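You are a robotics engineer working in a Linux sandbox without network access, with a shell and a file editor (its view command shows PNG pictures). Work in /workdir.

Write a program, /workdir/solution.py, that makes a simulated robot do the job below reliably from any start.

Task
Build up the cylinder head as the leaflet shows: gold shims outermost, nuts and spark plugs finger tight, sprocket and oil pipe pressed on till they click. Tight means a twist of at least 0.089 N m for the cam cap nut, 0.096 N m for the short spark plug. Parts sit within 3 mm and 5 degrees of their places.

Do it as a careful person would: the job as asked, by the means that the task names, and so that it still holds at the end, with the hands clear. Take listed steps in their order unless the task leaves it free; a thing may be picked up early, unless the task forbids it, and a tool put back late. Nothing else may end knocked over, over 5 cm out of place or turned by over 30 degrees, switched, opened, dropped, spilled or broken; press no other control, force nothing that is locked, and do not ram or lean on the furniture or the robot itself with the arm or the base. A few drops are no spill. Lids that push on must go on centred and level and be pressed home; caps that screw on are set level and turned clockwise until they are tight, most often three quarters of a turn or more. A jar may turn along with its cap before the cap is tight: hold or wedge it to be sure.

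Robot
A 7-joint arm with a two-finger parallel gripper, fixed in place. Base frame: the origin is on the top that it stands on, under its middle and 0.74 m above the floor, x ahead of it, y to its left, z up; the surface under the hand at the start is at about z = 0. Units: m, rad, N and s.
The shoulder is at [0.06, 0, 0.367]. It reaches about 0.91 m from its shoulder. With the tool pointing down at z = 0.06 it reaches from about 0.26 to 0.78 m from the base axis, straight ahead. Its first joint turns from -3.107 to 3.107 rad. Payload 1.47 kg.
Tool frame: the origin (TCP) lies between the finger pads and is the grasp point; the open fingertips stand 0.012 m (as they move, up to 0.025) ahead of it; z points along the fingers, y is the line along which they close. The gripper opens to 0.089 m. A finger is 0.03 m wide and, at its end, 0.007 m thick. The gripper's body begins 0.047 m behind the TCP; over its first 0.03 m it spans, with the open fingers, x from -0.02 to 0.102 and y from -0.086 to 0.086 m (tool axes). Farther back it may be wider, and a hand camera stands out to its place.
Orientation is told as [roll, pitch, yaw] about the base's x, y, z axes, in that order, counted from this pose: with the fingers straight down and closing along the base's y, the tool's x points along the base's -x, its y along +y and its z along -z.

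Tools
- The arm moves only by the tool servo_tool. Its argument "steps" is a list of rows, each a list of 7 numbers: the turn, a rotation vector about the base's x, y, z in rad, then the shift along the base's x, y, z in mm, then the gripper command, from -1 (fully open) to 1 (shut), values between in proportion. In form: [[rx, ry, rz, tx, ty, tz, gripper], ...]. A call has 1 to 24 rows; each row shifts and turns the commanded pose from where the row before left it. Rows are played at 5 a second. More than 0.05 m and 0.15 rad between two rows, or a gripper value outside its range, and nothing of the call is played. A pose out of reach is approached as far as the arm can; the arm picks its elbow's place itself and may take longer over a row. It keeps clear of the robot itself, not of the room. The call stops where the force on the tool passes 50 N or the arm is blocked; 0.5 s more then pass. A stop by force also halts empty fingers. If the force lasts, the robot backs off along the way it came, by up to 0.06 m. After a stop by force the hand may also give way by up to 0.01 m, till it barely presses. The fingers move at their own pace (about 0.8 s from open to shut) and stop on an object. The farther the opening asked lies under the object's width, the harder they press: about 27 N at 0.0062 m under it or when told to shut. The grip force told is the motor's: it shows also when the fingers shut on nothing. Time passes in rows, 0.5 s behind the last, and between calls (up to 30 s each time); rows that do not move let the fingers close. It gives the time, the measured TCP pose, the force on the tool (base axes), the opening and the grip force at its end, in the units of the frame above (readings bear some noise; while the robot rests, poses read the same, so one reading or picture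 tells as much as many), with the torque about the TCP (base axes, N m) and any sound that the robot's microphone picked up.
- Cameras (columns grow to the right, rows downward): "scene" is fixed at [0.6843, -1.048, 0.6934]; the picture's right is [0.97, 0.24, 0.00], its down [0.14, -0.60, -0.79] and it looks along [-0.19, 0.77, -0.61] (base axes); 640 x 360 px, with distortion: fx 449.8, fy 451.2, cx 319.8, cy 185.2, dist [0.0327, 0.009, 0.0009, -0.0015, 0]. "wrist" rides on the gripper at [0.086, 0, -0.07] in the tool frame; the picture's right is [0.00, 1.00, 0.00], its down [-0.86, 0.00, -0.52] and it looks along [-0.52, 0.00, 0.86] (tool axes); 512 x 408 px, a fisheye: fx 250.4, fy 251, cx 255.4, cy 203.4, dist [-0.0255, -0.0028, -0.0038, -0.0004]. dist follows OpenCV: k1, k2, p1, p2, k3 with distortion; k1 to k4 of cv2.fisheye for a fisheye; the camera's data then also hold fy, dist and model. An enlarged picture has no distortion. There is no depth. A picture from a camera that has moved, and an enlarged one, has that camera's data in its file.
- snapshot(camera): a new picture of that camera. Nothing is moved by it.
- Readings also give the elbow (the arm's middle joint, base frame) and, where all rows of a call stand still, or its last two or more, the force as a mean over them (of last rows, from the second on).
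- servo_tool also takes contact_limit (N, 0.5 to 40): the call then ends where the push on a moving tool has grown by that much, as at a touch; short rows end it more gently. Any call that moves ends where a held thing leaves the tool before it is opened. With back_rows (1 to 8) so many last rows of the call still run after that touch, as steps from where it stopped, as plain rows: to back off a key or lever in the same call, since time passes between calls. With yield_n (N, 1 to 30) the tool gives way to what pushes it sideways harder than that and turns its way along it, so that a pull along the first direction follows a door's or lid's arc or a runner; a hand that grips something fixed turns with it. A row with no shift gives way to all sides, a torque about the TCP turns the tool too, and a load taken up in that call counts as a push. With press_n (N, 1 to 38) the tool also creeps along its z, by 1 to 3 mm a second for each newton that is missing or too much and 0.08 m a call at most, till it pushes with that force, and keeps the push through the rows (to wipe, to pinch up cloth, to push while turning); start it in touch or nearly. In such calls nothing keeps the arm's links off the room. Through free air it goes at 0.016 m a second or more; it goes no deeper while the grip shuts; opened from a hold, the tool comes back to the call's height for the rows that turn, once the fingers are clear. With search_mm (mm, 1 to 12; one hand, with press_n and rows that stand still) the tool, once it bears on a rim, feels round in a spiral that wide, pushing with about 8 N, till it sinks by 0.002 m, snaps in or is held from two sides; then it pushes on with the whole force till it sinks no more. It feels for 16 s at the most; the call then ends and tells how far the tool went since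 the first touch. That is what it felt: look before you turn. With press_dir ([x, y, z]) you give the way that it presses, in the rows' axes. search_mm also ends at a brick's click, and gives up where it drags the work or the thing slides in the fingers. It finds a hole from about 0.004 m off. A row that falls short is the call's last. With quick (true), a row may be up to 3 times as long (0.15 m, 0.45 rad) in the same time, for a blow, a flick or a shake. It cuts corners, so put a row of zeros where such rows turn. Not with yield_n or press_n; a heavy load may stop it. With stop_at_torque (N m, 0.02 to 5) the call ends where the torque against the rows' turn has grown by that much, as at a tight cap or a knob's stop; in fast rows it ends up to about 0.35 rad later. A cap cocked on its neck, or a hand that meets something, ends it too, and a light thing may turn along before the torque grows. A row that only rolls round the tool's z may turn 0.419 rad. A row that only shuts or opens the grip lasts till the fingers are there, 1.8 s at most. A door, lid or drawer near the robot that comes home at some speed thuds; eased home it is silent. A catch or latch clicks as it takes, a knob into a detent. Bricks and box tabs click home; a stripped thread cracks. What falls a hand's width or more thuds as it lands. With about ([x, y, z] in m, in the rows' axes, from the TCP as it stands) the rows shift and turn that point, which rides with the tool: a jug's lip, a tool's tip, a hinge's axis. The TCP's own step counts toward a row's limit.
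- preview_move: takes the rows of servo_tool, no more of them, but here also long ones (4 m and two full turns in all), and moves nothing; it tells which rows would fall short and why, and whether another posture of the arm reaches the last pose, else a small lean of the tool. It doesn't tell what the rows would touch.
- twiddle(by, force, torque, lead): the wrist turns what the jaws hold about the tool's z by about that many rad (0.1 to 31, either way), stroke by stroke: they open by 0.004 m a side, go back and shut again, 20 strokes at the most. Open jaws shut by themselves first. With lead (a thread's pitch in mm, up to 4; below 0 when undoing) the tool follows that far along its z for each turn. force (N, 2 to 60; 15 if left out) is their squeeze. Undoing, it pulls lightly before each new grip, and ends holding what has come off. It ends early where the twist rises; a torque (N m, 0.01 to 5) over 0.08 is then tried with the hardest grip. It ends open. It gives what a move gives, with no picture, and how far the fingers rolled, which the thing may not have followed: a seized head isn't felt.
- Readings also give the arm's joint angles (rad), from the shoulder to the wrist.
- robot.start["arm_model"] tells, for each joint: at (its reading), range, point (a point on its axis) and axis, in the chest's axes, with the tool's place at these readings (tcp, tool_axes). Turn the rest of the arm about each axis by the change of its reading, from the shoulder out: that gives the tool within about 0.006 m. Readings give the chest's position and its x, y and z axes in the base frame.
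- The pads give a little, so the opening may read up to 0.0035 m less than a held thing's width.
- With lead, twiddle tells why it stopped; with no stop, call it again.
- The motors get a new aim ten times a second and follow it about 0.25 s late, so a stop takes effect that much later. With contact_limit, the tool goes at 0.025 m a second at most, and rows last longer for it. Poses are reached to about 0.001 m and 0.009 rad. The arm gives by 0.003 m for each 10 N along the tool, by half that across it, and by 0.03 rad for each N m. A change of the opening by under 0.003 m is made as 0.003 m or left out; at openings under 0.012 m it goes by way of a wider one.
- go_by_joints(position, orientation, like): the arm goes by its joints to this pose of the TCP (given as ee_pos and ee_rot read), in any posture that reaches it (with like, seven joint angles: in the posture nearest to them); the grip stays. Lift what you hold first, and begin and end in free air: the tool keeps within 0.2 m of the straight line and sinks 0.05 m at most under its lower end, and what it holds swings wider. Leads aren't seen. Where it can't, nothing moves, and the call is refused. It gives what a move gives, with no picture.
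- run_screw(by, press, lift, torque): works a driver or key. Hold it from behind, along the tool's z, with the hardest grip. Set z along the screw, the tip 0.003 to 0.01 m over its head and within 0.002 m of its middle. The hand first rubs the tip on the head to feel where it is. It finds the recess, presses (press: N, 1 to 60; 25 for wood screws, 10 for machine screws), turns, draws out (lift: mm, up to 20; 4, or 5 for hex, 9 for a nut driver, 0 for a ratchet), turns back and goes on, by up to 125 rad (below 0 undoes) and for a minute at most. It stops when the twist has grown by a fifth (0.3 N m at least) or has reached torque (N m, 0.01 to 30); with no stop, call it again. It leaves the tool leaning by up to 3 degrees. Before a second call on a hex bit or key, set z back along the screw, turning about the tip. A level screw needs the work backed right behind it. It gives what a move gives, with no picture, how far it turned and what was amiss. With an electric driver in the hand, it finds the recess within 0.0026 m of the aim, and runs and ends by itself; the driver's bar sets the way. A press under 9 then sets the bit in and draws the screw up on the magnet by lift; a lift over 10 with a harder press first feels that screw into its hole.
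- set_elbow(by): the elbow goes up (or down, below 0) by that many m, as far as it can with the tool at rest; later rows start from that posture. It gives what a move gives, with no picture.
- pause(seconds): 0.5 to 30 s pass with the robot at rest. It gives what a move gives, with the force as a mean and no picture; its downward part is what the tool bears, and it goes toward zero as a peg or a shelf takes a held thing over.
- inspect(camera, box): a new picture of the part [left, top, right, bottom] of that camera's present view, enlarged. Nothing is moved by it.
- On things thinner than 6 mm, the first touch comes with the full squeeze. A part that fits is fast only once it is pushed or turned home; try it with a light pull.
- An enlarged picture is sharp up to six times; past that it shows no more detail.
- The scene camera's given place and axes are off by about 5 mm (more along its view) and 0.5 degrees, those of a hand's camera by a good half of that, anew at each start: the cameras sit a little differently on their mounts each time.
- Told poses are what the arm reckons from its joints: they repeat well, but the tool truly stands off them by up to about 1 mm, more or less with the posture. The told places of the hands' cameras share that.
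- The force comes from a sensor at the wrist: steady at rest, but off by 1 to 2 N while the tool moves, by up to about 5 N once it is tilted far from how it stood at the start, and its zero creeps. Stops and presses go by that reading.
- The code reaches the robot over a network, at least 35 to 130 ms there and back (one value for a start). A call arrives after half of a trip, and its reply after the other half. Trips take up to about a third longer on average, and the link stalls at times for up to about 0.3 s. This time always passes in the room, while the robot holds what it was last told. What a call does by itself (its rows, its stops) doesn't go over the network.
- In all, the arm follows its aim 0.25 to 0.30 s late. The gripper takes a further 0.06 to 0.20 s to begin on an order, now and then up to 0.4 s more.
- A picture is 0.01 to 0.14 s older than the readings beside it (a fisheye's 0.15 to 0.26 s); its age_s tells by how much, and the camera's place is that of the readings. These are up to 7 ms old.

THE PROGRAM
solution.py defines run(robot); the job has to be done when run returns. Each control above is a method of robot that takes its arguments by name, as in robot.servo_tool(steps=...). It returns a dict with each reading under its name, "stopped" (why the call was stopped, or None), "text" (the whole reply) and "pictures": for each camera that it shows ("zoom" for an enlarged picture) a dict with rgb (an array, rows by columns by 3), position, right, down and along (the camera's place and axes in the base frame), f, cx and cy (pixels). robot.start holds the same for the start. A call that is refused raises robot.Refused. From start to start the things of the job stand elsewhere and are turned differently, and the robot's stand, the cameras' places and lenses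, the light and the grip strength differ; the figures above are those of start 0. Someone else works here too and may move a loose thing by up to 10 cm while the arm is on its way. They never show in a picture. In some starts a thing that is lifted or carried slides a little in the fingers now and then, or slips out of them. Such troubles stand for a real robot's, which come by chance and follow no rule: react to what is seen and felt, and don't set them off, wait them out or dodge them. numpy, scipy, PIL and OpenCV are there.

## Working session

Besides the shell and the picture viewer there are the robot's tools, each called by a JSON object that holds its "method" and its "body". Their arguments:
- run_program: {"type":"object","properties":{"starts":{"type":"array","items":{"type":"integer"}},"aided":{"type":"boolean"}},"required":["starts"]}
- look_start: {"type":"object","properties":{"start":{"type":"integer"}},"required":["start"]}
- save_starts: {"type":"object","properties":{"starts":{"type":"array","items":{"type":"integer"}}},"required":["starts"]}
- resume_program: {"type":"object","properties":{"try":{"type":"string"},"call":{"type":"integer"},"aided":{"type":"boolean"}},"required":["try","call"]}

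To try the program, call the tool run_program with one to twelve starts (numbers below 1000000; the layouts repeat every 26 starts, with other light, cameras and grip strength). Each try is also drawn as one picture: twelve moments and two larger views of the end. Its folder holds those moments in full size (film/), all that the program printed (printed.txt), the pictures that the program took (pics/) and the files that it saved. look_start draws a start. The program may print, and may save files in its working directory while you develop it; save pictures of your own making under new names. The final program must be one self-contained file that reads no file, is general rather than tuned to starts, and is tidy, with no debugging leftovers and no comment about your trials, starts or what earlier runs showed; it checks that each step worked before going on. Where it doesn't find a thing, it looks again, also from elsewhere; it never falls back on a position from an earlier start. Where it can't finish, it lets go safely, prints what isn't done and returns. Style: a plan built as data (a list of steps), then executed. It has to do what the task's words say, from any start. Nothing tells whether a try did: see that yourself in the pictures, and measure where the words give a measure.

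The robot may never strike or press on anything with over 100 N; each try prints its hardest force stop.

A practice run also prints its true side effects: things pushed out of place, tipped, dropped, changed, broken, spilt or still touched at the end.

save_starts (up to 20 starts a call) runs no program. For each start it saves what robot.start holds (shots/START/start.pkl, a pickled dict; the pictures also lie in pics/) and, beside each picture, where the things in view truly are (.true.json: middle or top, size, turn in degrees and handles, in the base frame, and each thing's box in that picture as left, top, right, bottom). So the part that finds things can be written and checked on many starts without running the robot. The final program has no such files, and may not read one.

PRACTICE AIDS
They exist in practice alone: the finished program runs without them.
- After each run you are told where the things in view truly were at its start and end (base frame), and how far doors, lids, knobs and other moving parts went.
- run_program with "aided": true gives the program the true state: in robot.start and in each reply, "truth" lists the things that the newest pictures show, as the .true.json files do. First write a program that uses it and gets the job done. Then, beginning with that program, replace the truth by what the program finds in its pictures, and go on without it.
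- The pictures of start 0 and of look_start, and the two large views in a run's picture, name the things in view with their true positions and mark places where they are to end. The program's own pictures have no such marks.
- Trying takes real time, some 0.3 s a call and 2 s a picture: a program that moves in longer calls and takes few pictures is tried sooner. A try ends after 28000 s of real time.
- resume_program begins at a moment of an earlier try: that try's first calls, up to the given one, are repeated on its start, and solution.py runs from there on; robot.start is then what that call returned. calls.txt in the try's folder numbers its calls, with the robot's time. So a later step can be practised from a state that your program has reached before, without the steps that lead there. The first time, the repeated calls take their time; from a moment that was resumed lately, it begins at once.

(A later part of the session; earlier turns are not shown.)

```bash
cd /workdir; cat src/60_grasp*
```

```text
# ---------------------------------------------------------------- choosing how to take a part and where to put it

HOVER = 40.0
LEAN_RANGE = np.radians((-36, 63))
# Room beside each pad, distance of the hand from other things, and the dislike of having no more than that.
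ROOMS = ((2.0, -4.0, 3.0), (2.5, 0.3, 1.0), (4.0, 1.2, 0.25), (5.0, 3.0, 0.0))
SET_DOWN_COST, AWKWARD = 1.2, 2.5


@dataclass(eq=False)
class Hold:
    tool: np.ndarray    # in the part's frame
    width: float
    cost: float = 0.0
    skew: float = 0.0   # how much wider than that the part is until the pads have turned it square

    def boxes(self, gap):
        return hand_boxes(self.width, self.width + self.skew + 2 * gap)

    @property
    def axial(self):
        return abs(self.tool[2, 2]) > 0.997 and np.hypot(*apply(self.tool, (0, 0, 20))[:2]) < 2.2


@dataclass
class Stance:
    tool: np.ndarray
    opening: float
    cost: float
    way: np.ndarray     # from there to where the hand hovers before and after


@dataclass
class Move:
    hold: Hold
    pick: Stance
    put: Stance
    in_hand: np.ndarray     # the part in the tool frame
    to_seat: bool = False

    @property
    def cost(self):
        return self.hold.cost + self.pick.cost + self.put.cost


@lru_cache
def holds_of(kind):
    """Every way of pinching the part in which nothing but the pads touches it."""
    holds = []
    for point, closing, width, dislike in kind.pinches:
        frame = pose(point) @ turn(align(EY, closing) if closing[1] > -1 else PI * EZ)
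        boxes = hand_boxes(width + 1.5, width + 1.5)
        for swing, aside, bite in itertools.product(headings(360, 10), (0, -6, 6, -11, 11), kind.bites):
            tool = frame @ rot_y(swing) @ shift(-aside, 0, bite - finger_reach(width))
            if not touches(boxes, apply(inv(tool), kind.shape.skin), 0 * HAND_MARGINS):
                holds.append(Hold(tool, width, dislike + 0.003 * aside ** 2 + 0.02 * (max(kind.bites) - bite)))
    return holds


def retreat_of(tool):
    """The way out of a pinch: as nearly upward as the pads allow."""
    return unit(EZ - tool[2, 1] * tool[:3, 1])


def comes_free(part, way, cloud):
    """Whether the part, taken out that way and then upward, gets past what hangs over it."""
    shape = part.kind.shape
    roof = cloud[cloud[:, 2] > apply(part.pose, shape.corners)[:, 2].max() + 1]
    roof = roof[np.linalg.norm((roof - part.centre)[:, :2], axis=1) < shape.radius + np.linalg.norm(way[:2])]
    path = [s * way for s in (0.3, 0.6, 1)] + [way + z * EZ for z in (12, 24, 36, 48)]
    return not any((shape.distance(apply(inv(part.pose), roof - offset)) < 0).any() for offset in path)


def settled(kind, T, head):
    """How a part that is let go at that pose comes to lie."""
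    up = T[:3, :3] @ kind.ups[np.argmax(kind.ups @ T[2, :3])]
    weight = apply(T, kind.shape.balance)
    return shift(*weight[:2], ground(apply(inv(head), weight))) @ resting(kind.shape, turn(align(up, EZ)) @ pose(rotation=T[:3, :3]))


class Planner:
    def __init__(self, bench):
        self.bench, self.arm = bench, bench.arm
        self.shunned = []   # tool poses at which something went wrong

    def ranked(self, tools, extra=0.0):
        """The tool poses that the arm may well reach, the handiest first: (cost, pose)."""
        x, y, z, place = np.moveaxis(tools[:, :3], -1, 0)
        lean, bank = np.arctan2(x[:, 2], -z[:, 2]), np.arcsin(y[:, 2].clip(-1, 1))
        wrist = (place - 200 * z - self.arm.shoulder)[:, :2]
        side = np.abs(wrap(heading_of(y.T) + PI / 2 - heading_of(wrist.T)))
        stretch = self.arm.stretch(tools)
        cost = extra + lean ** 2 * np.where(lean < 0, 1.6, 0.8) + 5 * bank ** 2 + 0.04 * side ** 2
        cost += 2 * (side - 2.6).clip(0) + 6 * (stretch - 0.92).clip(0)
        for T in self.shunned:
            cost += 0.8 * np.exp(-(((tools - T)[:, :3] / (0.5, 0.5, 0.5, 15)) ** 2).sum((1, 2)))
        valid = ((LEAN_RANGE[0] < lean) & (lean < LEAN_RANGE[1]) & (np.abs(bank) < 0.7) & (side < 3.0)
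                 & (stretch < FULL_STRETCH) & (np.linalg.norm(wrist, axis=1) > NEAREST_WRIST))
        return [(cost[k], tools[k]) for k in np.argsort(cost) if valid[k]]

    def room(self, tool, hold, cloud, way=None, way_in=np.zeros(3)):
        """The best stance at the pose that the hand can get to and leave that way (else upward), and get to from `way_in`."""
        stance, way = None, HOVER * retreat_of(tool) if way is None else way
        path = [s * way for s in (0, 0.3, 0.6, 1)] + [way + 40 * EZ] + [way_in, way_in / 2] * int(way_in.any())
        for gap, margin, dislike in ROOMS:
            boxes = hold.boxes(gap)
            if not all(self.bench.is_clear(pose(offset) @ tool, boxes, cloud, margin, min(margin, 0.3)) for offset in path):
                break
            stance = Stance(tool, hold.width + hold.skew + 2 * gap, dislike, way)
        return stance

    def room_to_take(self, part, tool, hold, cloud):
        """The best stance for lifting the part; a hand that leans far may instead draw it back from under something."""
        stances = [self.room(tool, hold, cloud)]
        if tool[2, 2] > -0.8 and (stances[0] is None or stances[0].cost > 1 or not comes_free(part, stances[0].way, cloud)):
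            back = np.cross(tool[:3, 1], retreat_of(tool))
            drawn = self.room(tool, hold, cloud, -55 * back * np.sign(back @ tool[:3, 2]) + 6 * retreat_of(tool))
            stances.append(drawn and replace(drawn, cost=drawn.cost + 0.8))
        return min((stance for stance in stances if stance and comes_free(part, stance.way, cloud)), key=lambda s: s.cost, default=None)

    def best_stance(self, ranked, part, hold, cloud, limit, taking=False, way_in=np.zeros(3), dislike=lambda T: 0):
        best, screens = None, [(shape, inv(T)) for shape, T in self.bench.bodies([part]) if shape.radius > 100]
        for cost, tool in ranked:
            if cost >= limit:
                break
            stance = self.room_to_take(part, tool, hold, cloud) if taking else self.room(tool, hold, cloud, way_in=way_in)
            if stance:
                hover = pose(stance.way) @ tool
                points, eye = apply(tool @ inv(hold.tool), part.kind.shape.core[:8]), apply(hover, CAMERA[:3, 3])
                hidden = np.any([shape.hides(apply(S, points), apply(S, eye)) for shape, S in screens], axis=0)
                stance.cost += cost + 1.2 * hidden.mean() * (not way_in.any())
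                stance.cost += stance.cost < limit and dislike(tool @ inv(hold.tool))
                if stance.cost < limit and all(self.bench.posture(T, cloud) is not None for T in (tool, hover, pose(way_in) @ tool)):
                    best, limit = stance, stance.cost
        return best

    def choose(self, part, holds, puts_for, limit=np.inf, **terms):
        """The cheapest move; `puts_for` ranks the tool poses at which a hold may put the part."""
        cloud, options, best = self.bench.obstacles([part]), [], None
        for hold in holds:
            picks = self.ranked(part.pose @ part.kind.symmetries @ hold.tool)
            puts = picks and puts_for(hold)
            if puts:
                options.append((hold.cost + picks[0][0] + puts[0][0], hold, picks, puts))
        for least, hold, picks, puts in sorted(options, key=lambda option: option[0]):
            if least >= limit:
                break
            pick = self.best_stance(picks, part, hold, cloud, limit - hold.cost - puts[0][0], taking=True)
            put = pick and self.best_stance(puts, part, hold, cloud, limit - hold.cost - pick.cost, **terms)
            if put:
                best = Move(hold, pick, put, inv(pick.tool) @ part.pose)
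                limit = best.cost
        return best

    def move_for(self, part, step):
        """Straight to the seat where that is handy, else first to a better place or attitude on the bench."""
        direct = self.to_seat(part, step)
        if direct and (part.fitted or len(part.kind.homes) == 1 or direct.cost < AWKWARD + part.troubles):
            return direct
        move = self.to_bench(part, step, holds_of(part.kind), direct) or direct
        if move is None or move.pick.cost > AWKWARD:
            move = self.to_bench(part, step, self.odd_holds(part), move) or move
        return move

    def odd_holds(self, part):
        """Shallow and skewed pinches, for a part that lies where the plain ones can't get it."""
        kind, holds, rng = part.kind, [], np.random.default_rng(part.troubles)
        skin, cloud = apply(part.pose, kind.shape.skin), self.bench.obstacles([part])
        for _ in range(20000):
            point, closing, width, dislike = kind.pinches[rng.integers(len(kind.pinches))]
            frame = part.pose @ rng.choice(kind.symmetries) @ pose(point)
            closing = frame[:3, :3] @ closing
            skew, lean, aside, bite = rng.uniform((-0.7, LEAN_RANGE[0], -13, 2.5), (0.7, 0.9, 13, 6))
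            heading = heading_of(closing) + rng.choice((-PI / 2, PI / 2)) + skew * abs(skew) / 0.7
            tool = pose(frame[:3, 3]) @ downward(heading, lean) @ shift(-aside, 0, bite - finger_reach(width))
            if abs(closing[2]) < 0.4 and self.ranked(tool[None]):
                x, y, z = apply(inv(tool), skin).T
                span = 2 * np.abs(y[(np.abs(x) < 16) & (z < finger_reach(width) + 1)]).max(initial=width / 2)
                hold = Hold(inv(part.pose) @ tool, width, dislike + 0.003 * aside ** 2 + 0.2 * (6 - bite) + 2 * skew ** 2, span - width)
                if span < 80 and self.room_to_take(part, tool, hold, cloud):
                    holds.append(hold)
            if len(holds) == 200:
                break
        return holds

    def to_seat(self, part, step, limit=np.inf):
        bench, holds = self.bench, holds_of(part.kind)
        if step.thread and (part.fitted or not step.stands):
            cloud, home = bench.obstacles([part]), step.pose_at(bench.head, 0)
            holds = [hold for hold in holds if hold.axial and all(
                bench.is_clear(T, hold.boxes(4), cloud, -1, 0) for T in home @ rolls(12) @ hold.tool)]
        seats = step.pose_at(bench.head, step.thread + step.play - 1.5) @ rolls(ROUND if step.thread else step.kind.spins)
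        move = self.choose(part, holds, lambda hold: self.ranked(seats @ hold.tool), limit, way_in=step.out(bench.head) * step.standoff)
        return move and replace(move, to_seat=True)

    def to_bench(self, part, step, holds, rival):
        """A move, cheaper than the rival, that sets the part down on a free spot, as nearly in its final attitude as may be."""
        if not part.kind.rests:
            return None
        spots, top, cloud, known = self.free_spots(part), step.seat[2, :3], self.bench.obstacles([part]), {}

        def dislike(T):
            T = settled(part.kind, T, self.bench.head)
            key = tuple(np.r_[apply(T, part.kind.shape.balance) / 20, 5 * T[:3, :3] @ top].round())
            if key not in known:
                known[key] = 0 if abs(T[2, :3] @ top) > 0.5 else self.cost_of_lying(part, T, step, cloud)
            return known[key]

        limit = rival.cost if rival else np.inf
        return self.choose(part, holds, lambda hold: self.bench_puts(part, hold, spots, top), limit, dislike=dislike)

    def cost_of_lying(self, part, T, step, cloud):
        """How hard it is to go on with a part that is left lying at that pose: it must be stood up, or go straight to its seat."""
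        top = step.seat[2, :3]
        if (part.kind.ups @ top).max() < 0.5:
            before, part.pose = part.pose, T
            onward, part.pose = self.to_seat(part, step, AWKWARD - 0.3), before
            return 0 if onward else AWKWARD
        probe = pose(apply(T, part.kind.shape.centre) + 3 * EZ) @ downward(heading_of(T[:3, :3] @ top), -0.5) @ shift(z=-25)
        handy = self.ranked(probe[None])
        is_open = handy and handy[0][0] < 0.8 and self.room(probe, Hold(probe, 30), cloud)
        return 0 if is_open and self.bench.posture(probe, cloud) is not None else np.inf

    def put_away(self, part, hold, step):
        """Where a part that is in the hand may be set down; None for one that is better put back."""
        puts = [] if len(part.kind.homes) == 1 else self.bench_puts(part, hold, self.free_spots(part), step.seat[2, :3])
        return self.best_stance(puts, part, hold, self.bench.obstacles([part]), np.inf)

    def bench_puts(self, part, hold, spots, top):
        """Ranked tool poses that set the part down. It may be let go leaning by less than would topple it."""
        kind, found = part.kind, []
        frames = np.array([pose(spot) @ roll for spot in spots for roll in rolls(ROUND)]).reshape(-1, 4, 4)
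        turns, corners = np.arccos((kind.ups @ top).clip(-1, 1)), corners_of(hold.boxes(4))
        for (x, y, z), still_to_turn in zip(kind.ups @ hold.tool[:3, :3], turns - turns.min()):
            lean = np.arctan2(x, -z)
            for left in np.radians((0, 10, 20, 28)) if abs(y) < 0.05 else ():
                tool = downward(0, lean - np.sign(lean) * left)
                tool = pose(resting(kind.shape, tool @ inv(hold.tool))[:3, 3] - (tool @ inv(hold.tool))[:3, 3]) @ tool
                if left <= abs(lean) and (apply(tool, corners)[:, 2] > np.repeat(HAND_MARGINS, 8) + 1).all():
                    found += self.ranked(frames @ tool, 3 * left ** 2 + 4 * still_to_turn + SET_DOWN_COST)[:60]
        return sorted(found, key=lambda put: put[0])

    def free_spots(self, part):
        """A few places with room all round, well within reach and near the part."""
        bench = self.bench
        local = grid((-420, 421), (-100, 230), 0, 15).reshape(-1, 3)
        local[:, 2] = ground(local)
        around = box((-1, 1), (-1, 1), (0,)) * (part.kind.shape.radius + 12)
        local = local[(ground(local[:, None] + around) == local[:, 2:]).all(1)]
        places, cloud = apply(bench.head, local), bench.obstacles([part])
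        room = cKDTree(cloud[cloud[:, 2] > BOARD_TOP + 1, :2]).query(places[:, :2])[0] - part.kind.shape.radius
        reach = np.linalg.norm((places - self.arm.shoulder)[:, :2], axis=1)
        cost = (np.linalg.norm(places - part.centre, axis=1) / 400 + (60 - room).clip(0) / 20
                + (np.abs(reach - 500) - 120).clip(0) / 50 + (local[:, 2] == 0) * (0.4 + (-40 - local[:, 1]).clip(0) / 50))
        spots = []
        for k in np.argsort(cost):
            if room[k] > 20 and len(spots) < 5 and all(np.linalg.norm(places[k] - spot) > 60 for spot in spots):
                spots.append(places[k])
        return spots
```

```bash
cd /workdir; cat src/70_fitter*
```

```text
# ---------------------------------------------------------------- taking, fitting and fastening

TRIES = 16
SINK = 0.8      # how much deeper than the pinch the hand is sent, as it ends a little short
LEAD, TIGHT = 1.25, 0.13    # the threads' pitch in mm, and the twist to end at in N m


class Fitter:
    def __init__(self, robot):
        self.hand = Hand(robot)
        self.bench = Bench(self.hand)
        self.scout, self.planner = Scout(self.bench), Planner(self.bench)
        self.troubles = (Setback, robot.Refused)
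        self.move = None

    def is_done(self, step):
        return (step.part is not None and step.has_reached(self.bench.head, step.part.pose, HOME)
                and (step.fast or not (step.thread or step.clicks)))

    def carry_out(self, step):
        for _ in range(TRIES):
            try:
                self.recover(step)
                if not self.is_done(step):
                    self.work_on(step)
            except self.troubles as trouble:
                print(f"{step}: {trouble}")
            if self.is_done(step) and not self.bench.held:
                return
        raise DeadEnd("too many tries came to nothing")

    def work_on(self, step):
        """Takes a part once, and brings it as near to the end of the step as that grip allows."""
        part = step.part or self.scout.loose_part(step.kind)
        self.move = move = self.planner.move_for(part, step)
        part.troubles += 1
        if move is None:
            part.looks = 0
            raise (Setback if part.troubles < 4 else DeadEnd)(f"there is no way to take the {step.kind.name}")
        self.pick_up(part)
        if not move.to_seat:
            step.part, part.fitted = None, False
            self.set_down(move.put, move.put.tool @ move.in_hand)
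            return
        clicks = self.hand.clicks
        self.insert(step)
        to_screw = step.thread and self.present_hold().axial
        if to_screw:
            self.check_thread(step)
        step.part, part.fitted = part, True
        if step.clicks:
            step.fast = self.click(step, clicks)
        if to_screw:
            step.fast = self.screw(step)
        self.let_go(move.put)
        self.scout.gauge(step)

    def pick_up(self, part):
        hand, bench, move = self.hand, self.bench, self.move
        way, out = move.pick.way, unit(move.pick.way)
        bench.travel(pose(way) @ move.pick.tool, move.pick.opening)
        if not self.scout.track(part) and part.looks < 2 and not part.fitted:
            self.scout.verify(part)
            raise Setback("it is not as it was")
        tool = part.pose @ inv(move.in_hand)
        if distance(tool, move.pick.tool) > 2.5 and not self.planner.room(tool, move.hold, bench.obstacles([part]), way):
            raise Setback("it has shifted")
        hand.line(pose(way) @ tool)
        hand.advance(pose(-SINK * out) @ tool, 10, 5)
        reached = (hand.tool[:3, 3] - tool[:3, 3]) @ out < 2
        if reached:
            hand.set_opening(0)
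        if not reached or not -3.5 < hand.opening - move.hold.width < move.hold.skew + 2.5:
            self.planner.shunned.append(tool)
            hand.set_opening(move.pick.opening)
            hand.line(pose(way) @ tool)
            part.looks = 0
            if not reached:
                self.scout.search_near(part.centre)
            raise Setback("the fingers did not get it" if reached else "the fingers met something")
        offset = apply(inv(hand.tool), tool[:3, 3])
        bench.held, bench.in_hand = part, shift(offset[0], 0, offset[2]) @ move.in_hand
        self.scout.sight_grip()
        if not part.fitted:
            hand.follow([pose(share * way + lift * EZ) @ hand.aim for share, lift in ((0.2, 2), (1, 2), (1, 10))])
            self.check_held()

    def present_hold(self):
        return replace(self.move.hold, tool=inv(self.bench.in_hand))

    def has_lost_hold(self):
        return self.hand.opening < self.move.hold.width - 4.5

    def check_held(self):
        if self.has_lost_hold():
            raise Setback("it slipped out of the fingers")

    def check_slide(self, step):
        """A part that has slid in the fingers must still leave them room at the seat, and a screwed one be held square."""
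        bench, move, hold = self.bench, self.move, self.present_hold()
        if distance(bench.in_hand, move.in_hand) > 2.5 or np.linalg.norm(rotvec_between(bench.in_hand, move.in_hand)) > 0.07:
            tool = step.correction(move.put.tool @ bench.in_hand, move.put.tool @ move.in_hand) @ move.put.tool
            if step.thread and not step.stands and not hold.axial or not self.planner.room(tool, hold, bench.obstacles()):
                raise Setback("it has slid in the fingers")

    def set_down(self, stance, goal):
        """Sets the held part down at that pose."""
        hand, bench, part = self.hand, self.bench, self.bench.held
        bench.travel(pose(stance.way) @ goal @ inv(bench.in_hand))
        self.check_held()
        self.scout.sight_slip(hand.picture(apply(hand.tool @ bench.in_hand, part.kind.shape.centre), part.kind.shape.radius + 15))
        tool = goal @ inv(bench.in_hand)
        hand.line(pose(0.4 * stance.way) @ tool)
        hand.advance(shift(z=-2) @ tool, 3, 4)
        self.let_go(stance)
        part.looks = 0
        if stance is not self.move.pick:
            part.pose = settled(part.kind, part.pose, bench.head)

    def let_go(self, stance):
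        hand, bench = self.hand, self.bench
        bench.held.pose = hand.tool @ bench.in_hand
        bench.held = None
        if hand.command > 0.99:
            hand.set_opening(stance.opening)
        hand.line(pose(stance.way) @ hand.aim, rests=1)

    def insert(self, step):
        """Brings the held part in as far as it goes without being screwed or clicked."""
        hand, bench = self.hand, self.bench
        if step.part and step.has_reached(bench.head, step.part.pose, step.engage) and self.push_in(step, bench.head):
            return
        step.part, bench.held.fitted = None, False
        for _ in range(3):
            self.back_out(step)
            T = nearest_to(self.move.put.tool @ bench.in_hand, step.pose_at(bench.head, step.standoff) @ step.kind.symmetries)
            bench.travel(step.correction(self.move.put.tool @ bench.in_hand, T) @ self.move.put.tool)
            if self.push_in(step, self.line_up(step)):
                return
        self.planner.shunned.append(self.move.put.tool)
        raise Setback("it does not go in")

    def line_up(self, step):
        """Brings the held part square before its seat, just short of touching. Gives the head frame as seen from there."""
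        for _ in range(4):
            self.check_held()
            head, T = self.scout.sight_seat(step)
            self.check_slide(step)
            goal = nearest_to(T, step.pose_at(head, step.engage + 3) @ step.kind.symmetries)
            gap, aside = step.gap_of(head, T)
            self.hand.line(step.correction(T, goal) @ self.hand.aim, 15, rests=1)
            if gap < step.engage + 6 and aside < 0.8:
                break
        return head

    def push_in(self, step, head):
        hand, out, free_force = self.hand, step.out(head), self.hand.force

        def gap():
            return step.gap_of(head, hand.tool @ self.bench.in_hand)[0]

        goal = pose(-out * (max(gap() - step.thread, 0) + 2)) @ hand.aim
        for _ in range(4):
            before = gap()
            hand.line(goal, 3 if step.engage > 10 else 1.5, contact_limit=step.push)
            if gap() < step.thread + step.play or before - gap() < 1:
                break
        if gap() > step.thread + step.play and step.guided and (self.present_hold().axial or not step.thread):
            hand.follow([], rests=2, press_n=10, search_mm=3, press_dir=(-out).tolist())
            hand.aim = hand.tool
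        hand.ease(free_force)
        self.check_held()
        short, aside = step.gap_of(head, hand.tool @ self.bench.in_hand)
        return short < step.thread + step.play and aside < 4.5

    def back_out(self, step):
        gap, aside = step.gap_of(self.bench.head, self.hand.tool @ self.bench.in_hand)
        if -5 < gap < step.standoff and aside < 12:
            self.hand.line(pose(step.out(self.bench.head) * (step.standoff - gap)) @ self.hand.aim, 10)

    def click(self, step, clicks_before):
        hand, out, free_force = self.hand, step.out(self.bench.head), self.hand.force
        stiffness = 1.4 + 1.6 * (out @ hand.tool[:3, 2]) ** 2
        for force in (12, 20, 28):
            if hand.clicks == clicks_before:
                hand.line(pose(-out * (force / stiffness + 3)) @ hand.aim, 1.5, contact_limit=force)
                hand.ease(free_force)
        if hand.clicks > clicks_before:
            return True
        pushed = hand.tool
        hand.line(pose(out * 6) @ hand.aim, 0.7, contact_limit=4)
        holds = hand.stopped and distance(hand.tool, pushed) < 1.2
        self.push_in(step, self.bench.head)
        return holds

    def check_thread(self, step):
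        """A part that sits on its thread can't be slid along it; a nut that can is upside down."""
        hand, bench, part = self.hand, self.bench, self.bench.held
        start, free_force = hand.tool, hand.force
        is_deep = step.gap_of(bench.head, start @ bench.in_hand)[0] < step.thread - 2.5
        hand.line(pose(step.out(bench.head) * (5 if is_deep else -5)) @ hand.aim, 1, rests=1, contact_limit=4.5)
        if distance(hand.tool, start) < 3.5:
            hand.ease(free_force)
            return
        if part.kind.twin is not None:
            part.pose, bench.in_hand = part.pose @ part.kind.twin, bench.in_hand @ part.kind.twin
        step.part, part.fitted = None, False
        raise Setback("it does not catch the thread")

    def screw(self, step):
        hand = self.hand
        left = step.gap_of(self.bench.head, hand.tool @ self.bench.in_hand)[0] / LEAD * 2 * PI + 12
        while left > 1:
            rolled, tight = hand.twiddle(min(left, 25), TIGHT, LEAD)
            if tight:
                return True
            left -= max(rolled, 5)
        return False

    def recover(self, step):
        """Empties the hand after a try that came to nothing."""
        hand, bench, part = self.hand, self.bench, self.bench.held
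        if part is None:
            return
        hand.aim = hand.tool
        if self.has_lost_hold():
            self.let_go(Stance(hand.tool, 20, 0, HOVER * EZ))
            self.scout.trace_dropped(part, step)
        elif part.fitted:
            self.let_go(self.move.pick)
        else:
            self.back_out(step)
            self.scout.find_head_again()
            put = self.planner.put_away(part, self.present_hold(), step)
            self.set_down(put or self.move.pick, put.tool @ bench.in_hand if put else part.pose)

    def withdraw(self, step):
        """Leaves the hand empty and well above the work."""
        try:
            self.recover(step)
        except self.troubles as trouble:
            print(f"{step}: {trouble}")
        self.hand.line(shift(z=max(0, 260 - self.hand.aim[2, 3])) @ self.hand.aim)


def run(robot):
    plan, fitter = build_plan(), Fitter(robot)
    step = plan[0]
    try:
        fitter.scout.find_head()
        fitter.scout.survey()
        for step in plan:
            fitter.carry_out(step)
    except (DeadEnd, *fitter.troubles) as trouble:
        print(f"Stopped: {trouble}.")
    fitter.withdraw(step)
    undone = [str(step) for step in plan if not fitter.is_done(step)]
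    print("Not done: " + "; ".join(undone) if undone else "The cylinder head is built up.")
```

```bash
cd /workdir; cat src/30_vision* src/45_find* src/47_parts*
```

```text
# ---------------------------------------------------------------- pictures and fitting shapes to their edges

CHANCE = 0.4    # a match no better than this tells nothing


class View:
    """One picture with its camera. A hand camera's known mounting error is taken out."""

    def __init__(self, picture, mounting=np.eye(4)):
        u, _, vt = np.linalg.svd(np.column_stack([picture[k] for k in ("right", "down", "along")]))
        self.told = pose(np.asarray(picture["position"]) * 1000, u @ vt)
        self.camera = self.told @ mounting
        self.fingers = []
        self.focal = np.array([picture["f"], picture.get("fy", picture["f"])])
        self.middle = np.array([picture["cx"], picture["cy"]])
        self.distortion = picture.get("dist")
        self.rgb = np.ascontiguousarray(picture["rgb"])
        self.size = np.array(self.rgb.shape[1::-1])
        tone = cv2.GaussianBlur(np.log(self.rgb.astype(np.float32) + 20), (0, 0), 0.8)
        self.slopes = [cv2.Sobel(tone, cv2.CV_32F, dx, 1 - dx, scale=1 / 8) for dx in (1, 0)]
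        self.free = self.telling = np.ones(self.rgb.shape[:2], np.uint8)
        self.foreign = np.zeros(self.rgb.shape[:2], np.float32)
        self._maps = {}

    @property
    def eye(self):
        return self.camera[:3, 3]

    def project(self, points):
        local = (points - self.eye) @ self.camera[:3, :3]
        xy = local[..., :2] / np.maximum(local[..., 2:], 1.0)
        if self.distortion is not None:
            r2 = (xy ** 2).sum(-1, keepdims=True).clip(0, 2)
            xy = xy * (1 + self.distortion[0] * r2 + self.distortion[1] * r2 ** 2)
        return xy * self.focal + self.middle

    def shows(self, pixels, border=2):
        return ((pixels >= border) & (pixels <= self.size - 1 - border)).all(-1)

    def scale_at(self, point):
        """Pixels per mm."""
        return self.focal[0] / max((point - self.eye) @ self.camera[:3, 2], 1.0)

    def ray(self, pixel):
        return self.camera[:3, :3] @ np.append((pixel - self.middle) / self.focal, 1)

    def sample(self, image, pixels):
        pixels = pixels.astype(np.float32)
        return cv2.remap(image, pixels[..., 0], pixels[..., 1], cv2.INTER_LINEAR)

    def contrast(self, pixels, normals):
        """The colour step across the given normals, less the step along them."""
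        gx, gy = (self.sample(slope, pixels) for slope in self.slopes)
        nx, ny = normals[:, None, :1], normals[:, None, 1:]
        return np.linalg.norm(gx * nx + gy * ny, axis=-1) - 1.5 * np.linalg.norm(gx * ny - gy * nx, axis=-1)

    @cached_property
    def edges(self):
        """For each of 12 directions, how surely an edge runs through each pixel."""
        gx, gy = self.slopes
        xx, xy, yy = ((a * b).sum(-1) for a, b in ((gx, gx), (gx, gy), (gy, gy)))
        maps = []
        for a in np.arange(12) * PI / 12:
            c, s = np.float32(np.cos(a)), np.float32(np.sin(a))
            across = np.sqrt(np.abs(c * c * xx + 2 * c * s * xy + s * s * yy))
            along = np.sqrt(np.abs(xx + yy - across ** 2))
            maps.append(edge_certainty(across - 1.5 * along - 0.5 * cv2.blur(across, (9, 9))))
        return (255 * np.array(maps)).astype(np.uint8)

    def mask(self, bodies, rim=0):
        """1 where the bodies show, and for `rim` pixels around them."""
        mask = np.zeros(self.rgb.shape[:2], np.uint8)
        for shape, T in bodies:
            for hull in shape.hulls:
                points = apply(T, hull.points)
                ahead = (points - self.eye) @ self.camera[:3, 2] - 20
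                if ahead.min() < 0 < ahead.max():
                    i, j = np.nonzero(np.outer(ahead > 0, ahead < 0))
                    points = np.vstack([points[ahead > 0], points[i] + (points[j] - points[i]) * (ahead[i] / (ahead[i] - ahead[j]))[:, None]])
                if ahead.max() > 0:
                    cv2.fillConvexPoly(mask, cv2.convexHull(self.project(points).astype(np.int32)), 1)
        return widened(mask, rim)

    def explain(self, bodies, head):
        """Sets the known bodies aside, and marks what has not the colour of the board or the mat (above 0)."""
        self._maps = {}
        scale = self.focal[0] / np.linalg.norm(self.eye * EZ / self.camera[2, 2])
        self.free = 1 - self.mask([*bodies, *self.fingers], round(1.5 * scale))
        rgb = cv2.GaussianBlur(self.rgb, (0, 0), max(1.0, 0.4 * scale)).astype(np.float32)
        tone = np.log(rgb + 8)
        hue, readable = tone[..., ::2] - tone[..., 1:2], (self.free > 0) & (rgb.max(-1) < 245)
        plate, board, table = (self.mask([(shape, head)]) for shape in (NAME_PLATE, BOARD, MAT))
        away, seam = np.full(board.shape, np.inf, np.float32), plate.copy()
        for area in (plate, board & (1 - plate), table & (1 - board)):
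            seam |= widened(area, round(2 * scale)) & widened(1 - area, round(3 * scale))
            if (readable & (area > 0)).sum() > 200 * scale ** 2:
                off = np.linalg.norm(hue - np.median(hue[readable & (area > 0)], axis=0), axis=-1)
                away = np.where(widened(area, round(2 * scale)), np.minimum(away, off), away)
        self.foreign = np.clip((away - 0.11) / 0.1, np.float32(0.5) * widened(plate, round(2 * scale)) - 0.5, 0.5) * (readable & np.isfinite(away))
        near_thing = widened(cv2.blur(self.foreign, (5, 5)), round(2 * scale)) > 0.2
        self.telling = self.free * ((widened(table, round(2 * scale)) > seam) | near_thing)

    def evidence_maps(self, step, border):
        """Evidence for (above 0) and against an edge of each direction, and a thing: shrunk by `step`, with a border."""
        if (step, border) not in self._maps:
            maps = [(widened(sure * self.telling, (step + 1) // 2) / np.float32(255) - CHANCE) * self.telling for sure in self.edges]
            maps = [cv2.GaussianBlur(np.float32(m[::step, ::step]), (3, 3), 0.6) for m in [*maps, self.foreign]]
            self._maps[step, border] = np.pad(maps, ((0, 0), (border, border + 1), (border, border + 1)))
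        return self._maps[step, border]


def widened(image, pixels):
    return cv2.dilate(image, np.ones((2 * pixels + 1,) * 2))


def edge_certainty(contrast):
    return np.clip((contrast - 0.006) / 0.03, 0, 1)


def outline(shape, T, view, screens=()):
    """The shape's edge points that the view shows: their indices, pixels and normals in the picture."""
    index = shape.edges_seen_from(apply(inv(T), view.eye))
    points = apply(T, shape.points[index])
    pixels = view.project(points)
    keep = view.shows(pixels)
    for screen, S in [*screens, *view.fingers]:
        keep[keep] = ~screen.hides(apply(inv(S), points[keep]), apply(inv(S), view.eye))
    index, points, pixels = index[keep], points[keep], pixels[keep]
    along = unit(view.project(points + 0.1 * shape.tangents[index] @ T[:3, :3].T) - pixels)
    return index, pixels, along[:, ::-1] * (1, -1)


def edge_profiles(view, pixels, normals, reach):
    offsets = np.arange(-int(2 * reach) - 6, int(2 * reach) + 7) / 2
    contrast = view.contrast(pixels[:, None] + offsets[None, :, None] * normals[:, None], normals)
    crisp = contrast[:, 6:-6] - 0.5 * np.minimum(contrast[:, :-12], contrast[:, 12:]).clip(0)
    return offsets[6:-6], contrast[:, 5:-5], crisp


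def nearest_edges(view, pixels, normals, reach):
    """For each point, how far along its normal the likeliest edge lies, and how sure that edge is."""
    offsets, contrast, crisp = edge_profiles(view, pixels, normals, reach)
    before, here, after = contrast[:, :-2], contrast[:, 1:-1], contrast[:, 2:]
    sure = edge_certainty(crisp) * ((here >= before) & (here > after))
    liking = sure * np.abs(here) ** 0.3 * np.exp(-(offsets / reach) ** 2)
    at = np.arange(len(pixels)), liking.argmax(1)
    bend = np.minimum(before[at] - 2 * here[at] + after[at], -1e-6)
    return offsets[at[1]] + 0.25 * np.clip((before[at] - after[at]) / bend, -1, 1), sure[at]


@dataclass
class Fit:
    pose: np.ndarray
    match: float = 0.0      # the share of the expected edges that are there
    evidence: float = 0.0   # from edges and colour, in mm of edge
    length: float = 0.0     # of the edges that should show, mm


def judge(shape, T, views, screens=(), tolerance=0.45):
    found = length = evidence = 0.0
    for view in views:
        index, pixels, normals = outline(shape, T, view, screens)
        if len(index):
            scale = view.scale_at(apply(T, shape.centre))
            slack = max(1.2, tolerance * scale)
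            offset, sure = nearest_edges(view, pixels, normals, 1.5 * slack)
            sure = sure * np.exp(-(offset / slack) ** 4)
            found += sure @ shape.lengths[index]
            length += shape.lengths[index].sum()
            evidence += (sure - CHANCE) * view.sample(view.telling, pixels[None])[0] @ shape.lengths[index]
            if view.foreign.any():
                around = view.mask([(shape, T)], round(4 * scale)) > view.mask([(shape, T)], round(2 * scale))
                spill = view.foreign[around].clip(0).sum() / (around.sum() + 1)
                evidence += (view.sample(view.foreign, view.project(apply(T, shape.core))[None]).mean() - 4 * spill) * shape.girth
    return Fit(T, found / max(length, 1e-6), evidence / (len(views) + 0.5), length)


def refine(shape, T, views, reaches=(3, 2, 1.2, 0.8), slack=(9, 9, 9, 0.3, 0.3, 0.3), axes=np.eye(3),
           screens=(), prior=None):
    """Pulls pose T onto the pictures' edges. `reaches` are the search widths in mm, round by round;
    `slack` is how far the pose may be off `prior` along and about `axes`."""
    prior = T if prior is None else prior
    stiffness = np.kron(np.eye(2), axes.T) / np.array(slack)[:, None]
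    for reach in reaches:
        pairs = []
        for view in views:
            index, pixels, normals = outline(shape, T, view, screens)
            if len(index) > 5:
                scale = view.scale_at(apply(T, shape.centre))
                width = max(2.0, reach * scale)
                offset, sure = nearest_edges(view, pixels, normals, width)
                pairs.append((view, shape.points[index], pixels + offset[:, None] * normals, normals, sure, width))
        for _ in range(4):
            centre = apply(T, shape.centre)
            rows, errors = [stiffness], [stiffness @ np.r_[apply(prior, shape.centre) - centre, rotvec_between(T, prior)]]
            for view, local, target, normals, sure, width in pairs:
                points = apply(T, local)
                pixels = view.project(points)
                error = ((target - pixels) * normals).sum(1)
                slope = np.column_stack([((view.project(points + e) - pixels) * normals).sum(1) for e in 0.01 * np.eye(3)]) * 100
                weight = np.sqrt(sure / (1 + (3 * error / width) ** 2)) / width
                rows.append(np.column_stack([slope, np.cross(points - centre, slope)]) * weight[:, None])
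                errors.append(error * weight)
            step = np.linalg.lstsq(np.vstack(rows), np.concatenate(errors), rcond=None)[0]
            T = pose(step[:3]) @ turned_about(T, centre, step[3:])
    return judge(shape, T, views, screens, min(0.45, 0.6 * reaches[-1]))


def match_map(shape, T, views, moves, grain):
    """For each of the moves, the evidence (mm of edge) that the shape lies there."""
    centre = apply(T, shape.centre)
    score, seen = np.zeros(moves.shape[:2]), 0.5
    for view in views:
        index = shape.edges_seen_from(apply(inv(T), view.eye))
        length, index = shape.lengths[index].sum(), index[::1 + len(index) // (20 + 2 * int(shape.radius))]
        points, step = apply(T, shape.points[index]), max(1, round(grain * view.scale_at(centre)))
        pixels, offsets = view.project(points), (view.project(centre + moves) - view.project(centre)) / step
        along = view.project(points + 0.1 * shape.tangents[index] @ T[:3, :3].T) - pixels
        bins = np.round(np.arctan2(along[:, 1], along[:, 0]) / PI * 12 + 6).astype(int) % 12
        n = 8 * int(np.abs(offsets).max() / 8 + 1)
        maps = view.evidence_maps(step, 2 * n)
        for pixels, layers, weight in ((pixels, bins, length), (view.project(apply(T, shape.core)), -1, shape.girth)):
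            rows = np.column_stack([np.round(pixels / step) + n, np.zeros(len(pixels)) + layers]).astype(int)
            total = np.zeros((2 * n + 1, 2 * n + 1), np.float32)
            for x, y, k in rows[((rows[:, :2] >= 0) & (rows[:, :2] < np.array(maps.shape[:0:-1]) - 2 * n)).all(1)].tolist():
                total += maps[k, y:y + 2 * n + 1, x:x + 2 * n + 1]
            score += view.sample(total, offsets + n) * weight / len(rows)
        seen += view.shows(view.project(centre + moves))
    return score / seen


def slide(shape, T, views, reach, grain=1.0):
    """The best place for the shape when it slides level by up to `reach` mm: its evidence and the pose."""
    moves = grid((-reach, reach + 0.1), (-reach, reach + 0.1), 0, grain)
    score = match_map(shape, T, views, moves, grain)
    return score.max(), pose(moves.reshape(-1, 3)[score.argmax()]) @ T

# ---------------------------------------------------------------- finding things

def top_view(view, points):
    pixels = view.project(points)
    return view.sample(view.rgb, pixels), view.shows(pixels)


def mat_green(view):
    """By how much the mat's green exceeds its red, in this camera's colours."""
    return np.percentile(np.diff(np.log(cv2.blur(view.rgb, (5, 5))[..., :2] + 6.0)), 92)


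def board_guesses(view):
    """Likely head frames, the best first: the board has green mat along all four sides and blue shims at one end."""
    cell = 6.0
    area = grid((-1250, 1250), (-1250, 1250), BOARD_TOP, cell)
    rgb, seen = top_view(view, area)
    r, g, b = np.moveaxis(np.log(rgb.astype(np.float32) + 6), -1, 0)
    greenest = mat_green(view)
    mat = seen * np.clip((g - r - greenest + 0.12) / 0.08, 0, 1).astype(np.float32)
    wood = seen * np.clip((r - g + greenest - 0.14) / 0.08, 0, 1).astype(np.float32)
    blue = seen * np.clip((b - r - 0.3) / 0.3, 0, 1).astype(np.float32)
    middle = (np.array(mat.shape) - 1) / 2
    (x0, x1), (y0, y1) = BOARD_X, BOARD_Y
    sides = [((x, x + 330), (y + s * 8, y + s * 36), (x, x + 330), (y - s * 8, y - s * 36)) for x in (x0, 10) for y, s in ((y0, -1), (y1, 1))]
    sides += [((x + s * 8, x + s * 36), BOARD_Y, (x - s * 8, x - s * 36), BOARD_Y) for x, s in ((x0, -1), (x1, 1))]
    guesses = []
    for degrees in range(0, 360, 2):
        warp = cv2.getRotationMatrix2D(tuple(middle), degrees, 1)
        mats, woods, blues = (cv2.warpAffine(layer, warp, layer.shape) for layer in (mat, wood, blue))

        def mean(layer, x, y):
            size = tuple(max(1, round(abs(span[1] - span[0]) / cell)) for span in (x, y))
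            return np.roll(cv2.blur(layer, size), (-round(np.mean(y) / cell), -round(np.mean(x) / cell)), (0, 1))

        score = sum(mean(mats, xo, yo) * (mean(woods, xi, yi) - mean(mats, xi, yi)) for xo, yo, xi, yi in sides)
        score += np.minimum(12 * mean(blues, (POSTS[1] - 20, POSTS[3] + 20), (-46, -6)), 1) - mean(woods, (-90, 90), (-75, 35))
        row, column = np.unravel_index(score.argmax(), score.shape)
        place = area[0, 0, :2] + cell * np.array([column, row])
        guesses.append((score.max(), rot_z(np.radians(degrees)) @ shift(*place)))
    scores = np.array([score for score, _ in guesses])
    peaks = [k for k in np.argsort(-scores) if scores[k] >= np.roll(scores, 8 - k)[:17].max()]
    return [guesses[k][1] for k in peaks[:3]]


def find_head(view, guess):
    """The head frame near the guess, from one picture."""
    fits = [slide(HEAD, guess @ rot_z(a), [view], 45, grain=1.5) for a in np.radians(np.arange(-6, 6.1, 1.5))]
    return refine(HEAD, max(fits, key=lambda fit: fit[0])[1], [view], (4, 3, 2, 1.2), slack=(9, 9, 2, 0.005, 0.005, 0.1))


def calibrate(views, head):
    """The camera's mounting error and the head frame that together fit all the views best."""
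    def poses(x):
        return pose(x[:3]) @ turn(x[3:6]), head @ pose(x[6:9]) @ rot_z(x[9])

    def errors(x):
        mounting, T = poses(x)
        found = [x / (2.5, 2.5, 2.5, 0.006, 0.006, 0.006, 20, 20, 0.5, 0.1)]
        for view, points, target, normals, weight in pairs:
            view.camera = view.told @ mounting
            found.append(((view.project(apply(T, points)) - target) * normals).sum(1) * weight)
        return np.concatenate(found)

    head = levelled(head)
    pairs = []
    for view in views:
        fit = find_head(view, head) if view.shows(view.project(apply(head, HEAD.centre)), 60) else Fit(head)
        if fit.match > 0.5:
            index, pixels, normals = outline(HEAD, fit.pose, view)
            offset, sure = nearest_edges(view, pixels, normals, 2.5)
            weight = np.sqrt(sure / sure.sum()) * 10 / view.scale_at(head[:3, 3])
            pairs.append((view, HEAD.points[index], pixels + offset[:, None] * normals, normals, weight))
    mounting, head = poses(least_squares(errors, np.zeros(10), x_scale=[1] * 3 + [0.01] * 3 + [1] * 3 + [0.01]).x)
    for view in views:
        view.camera = view.told @ mounting
    return mounting, shift(z=-head[2, 3]) @ head


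def find_leaflet(views, head):
    """The leaflet's pose: behind the board, pale on the inside of its outline and with green mat on the outside."""
    along, up = np.linspace(-200, 200, 21), np.linspace(10, 200, 11)
    rim = [np.vstack([np.column_stack([along, 0 * along + d, 0 * along])] + [np.column_stack([0 * up + s * (210 - d), up, 0 * up]) for s in (-1, 1)])
           for d in (4, 12, 30, -5, -12)]
    rim, inside = apply(LEAFLET_LEAN, np.array(rim)), np.array([1, 1, 1, -1.5, -1.5])[:, None]
    layers = []
    for view in views:
        r, g, b = np.moveaxis(np.log(view.rgb.astype(np.float32) + 6), -1, 0)
        mat = np.clip((g - r - mat_green(view) + 0.11) / 0.06, 0, 1)
        pale = np.clip((b - np.median(b[mat > 0.9]) - 0.2) / 0.2, 0, 1) * (r - b < np.median((r - b)[mat > 0.9]) + 0.4)
        layers.append((view, (pale * (1 - mat) - mat).astype(np.float32)))

    def best_of(us, vs, headings):
        best = (-np.inf, None)
        places = box(us, vs, (0, BOARD_TOP))
        for heading in headings:
            points = apply(head, places[:, None, None] + apply(rot_z(heading), rim))
            total = 0
            for view, layer in layers:
                pixels = view.project(points).reshape(len(places), -1, 2)
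                value = (view.sample(layer, pixels) * view.shows(pixels)).reshape(points.shape[:3]) * inside
                total = total + np.minimum(value[:, :3].sum(1), value[:, 3:].sum(1)).clip(-1).sum(1)
            if total.max() > best[0]:
                best = total.max(), (*places[total.argmax()], heading)
        return best[1]

    u, v, z, heading = best_of(np.arange(-400, 400, 12), np.arange(150, 400, 8), np.radians(np.arange(-30, 31, 3)))
    u, v, z, heading = best_of(u + np.arange(-15, 16, 3), v + np.arange(-10, 11, 2), heading + np.radians(np.arange(-3, 3.1, 0.5)))
    return refine(LEAFLET, head @ shift(u, v, z) @ rot_z(heading), views, (25, 16, 10, 6), (20, 20, 9, 0.03, 0.03, 0.05)).pose

def ground(points):
    """The height of the table or the board under points of the head frame."""
    return BOARD_TOP * ((np.abs(points[..., 0]) < BOARD_X[1]) & (points[..., 1] > BOARD_Y[0]) & (points[..., 1] < BOARD_Y[1]))


def resting(shape, attitude):
    """The pose in that attitude with the weight over the origin and the lowest point on z = 0."""
    return shift(*-apply(attitude, shape.balance)[:2], -apply(attitude, shape.corners)[:, 2].min()) @ attitude


def showing(views, point, border=0):
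    return [view for view in views if view.shows(view.project(point), border)]


def tinted(kind, views, points, anywhere=False):
    """How much of the kind's colour shows around the points, from 0 to 1, in the view that shows most."""
    shares = [np.zeros(points.shape[:2])]
    for view in views if kind.tint else ():
        colour = np.clip((np.log(view.rgb + np.float32(12)) @ np.float32(kind.tint) - 0.85) / 0.3, 0, 1)
        blur = 4 * view.scale_at(points.mean((0, 1)))
        shares.append(view.sample(cv2.GaussianBlur(colour * (view.free | anywhere), (0, 0), blur), view.project(points)))
    return np.max(shares, axis=0)


def sweep(kind, views, head, x, y):
    """Places in the ranges (head frame) where a part of that kind may lie, the likeliest first."""
    grain, tile, found = 2.0, 100, []
    poses = [resting(kind.shape, rot_z(a) @ attitude) for attitude, angles in kind.rests for a in angles]
    for u, v in itertools.product(np.arange(*x, tile), np.arange(*y, tile)):
        places = grid((u - 4, u + tile + 4), (v - 4, v + tile + 4), 0, grain)
        places[..., 2] = ground(places)
        middle = np.array([u + tile / 2, v + tile / 2, 8])
        near = showing(views, apply(head, middle), -60)
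        moves = (places - middle) @ head[:3, :3].T
        score = np.max([match_map(kind.shape, head @ pose(middle) @ T, near, moves, grain) for T in poses], axis=0)
        score += 100 * tinted(kind, near, apply(head, places + (0, 0, 6)))
        peaks = (score >= cv2.dilate(score, np.ones((9, 9)))) & (score > 15)
        found += zip(score[peaks], apply(head, places[peaks]))
    places = np.array([place for _, place in sorted(found, key=lambda f: -f[0])])
    return [p for k, p in enumerate(places) if (np.linalg.norm(places[:k, :2] - p[:2], axis=1) > 0.5 * kind.shape.radius + 4).all()]


def is_stable(kind, T, head, bodies):
    """Whether a part at that pose lies flat, or else has the board's edge or another thing to lean on."""
    points = apply(T, kind.shape.skin)
    return ((kind.ups @ T[2, :3]).max() > 0.9994 or np.ptp(ground(apply(inv(head), points))) > 0
            or any(shape.distance(apply(inv(S), points)).min() < 3 for shape, S in bodies))


def identify(kind, place, views, head, screens, reach=8, tries=4):
    """The likeliest ways in which a part of that kind lies near the place."""
    shape, local = kind.shape, apply(inv(head), place)
    views = showing(views, place, -10)
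    guesses = []
    for height in np.unique(ground(local + box((-1, 1), (-1, 1), (0,)) * shape.radius)):
        for k, (attitude, angles) in enumerate(kind.rests + kind.props):
            slid = [slide(shape, shift(*place[:2], height) @ resting(shape, rot_z(a) @ attitude), views, reach, 1.5) for a in angles]
            scores = np.array([score for score, _ in slid])
            peaks = np.flatnonzero(scores >= np.maximum(np.roll(scores, 1), np.roll(scores, -1)))
            guesses += [(*slid[peak], k >= len(kind.rests)) for peak in peaks]
    guesses.sort(key=lambda g: -g[0] * (0.9 if g[2] else 1))
    return [refine(shape, T, views, slack=(9, 9, 3, 0.1, 0.1, 0.3) if is_propped else (9, 9, 0.15, 0.003, 0.003, 0.3), screens=screens)
            for _, T, is_propped in guesses[:tries]]


def overlap(shape, T, bodies):
    """The share of the shape that lies inside the bodies."""
    points = apply(T, shape.core)
    return np.any([other.distance(apply(inv(S), points)) < 0 for other, S in bodies], axis=0).mean()


def find_parts(wanted, views, head, bodies, x, y, convinces):
    """Looks for so many parts of each kind in the ranges (head frame) and gives the likeliest: (kind, fit)."""
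    for view in views:
        view.explain(bodies, head)
    fits = [(kind, max(identify(kind, place, views, head, bodies), key=lambda fit: fit.evidence))
            for kind, count in wanted.items() for place in sweep(kind, views, head, x, y)[:count + 4]]
    found = []
    for kind, fit in sorted(fits, key=lambda f: -f[1].evidence / np.sqrt(f[0].shape.girth)):
        others = bodies + [(BOARD, head)] + [(k.shape, f.pose) for k, f in found]
        missing = wanted[kind] > sum(k is kind for k, _ in found)
        if missing and convinces(kind, fit) and overlap(kind.shape, fit.pose, others) < 0.25:
            found.append((kind, fit))
    return found


def edge_support(shape, T, views, screens, reaches=(1.2, 0.8)):
    """How well the edges alone bear out the pose, when each picture may shift it a little."""
    fits = [refine(shape, T, [view], reaches, (1, 1, 1, 0.02, 0.02, 0.02), screens=screens) for view in views]
    found, length = sum(fit.match * fit.length for fit in fits), sum(fit.length for fit in fits)
    return Fit(T, found / max(length, 1e-6), (found - CHANCE * length) / 1.5, length)


def right_way_round(kind, T, views, screens):
    """By how much the pictures speak for the pose rather than for its twin."""
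    this, other = (edge_support(kind.shape, guess, views, screens, (1.2, 0.8, 0.4)) for guess in (T, T @ kind.twin))
    return this.evidence - other.evidence


def tint_of(kind, T, views):
    return tinted(kind, views, apply(T, kind.shape.centre)[None, None], anywhere=True).item()
```

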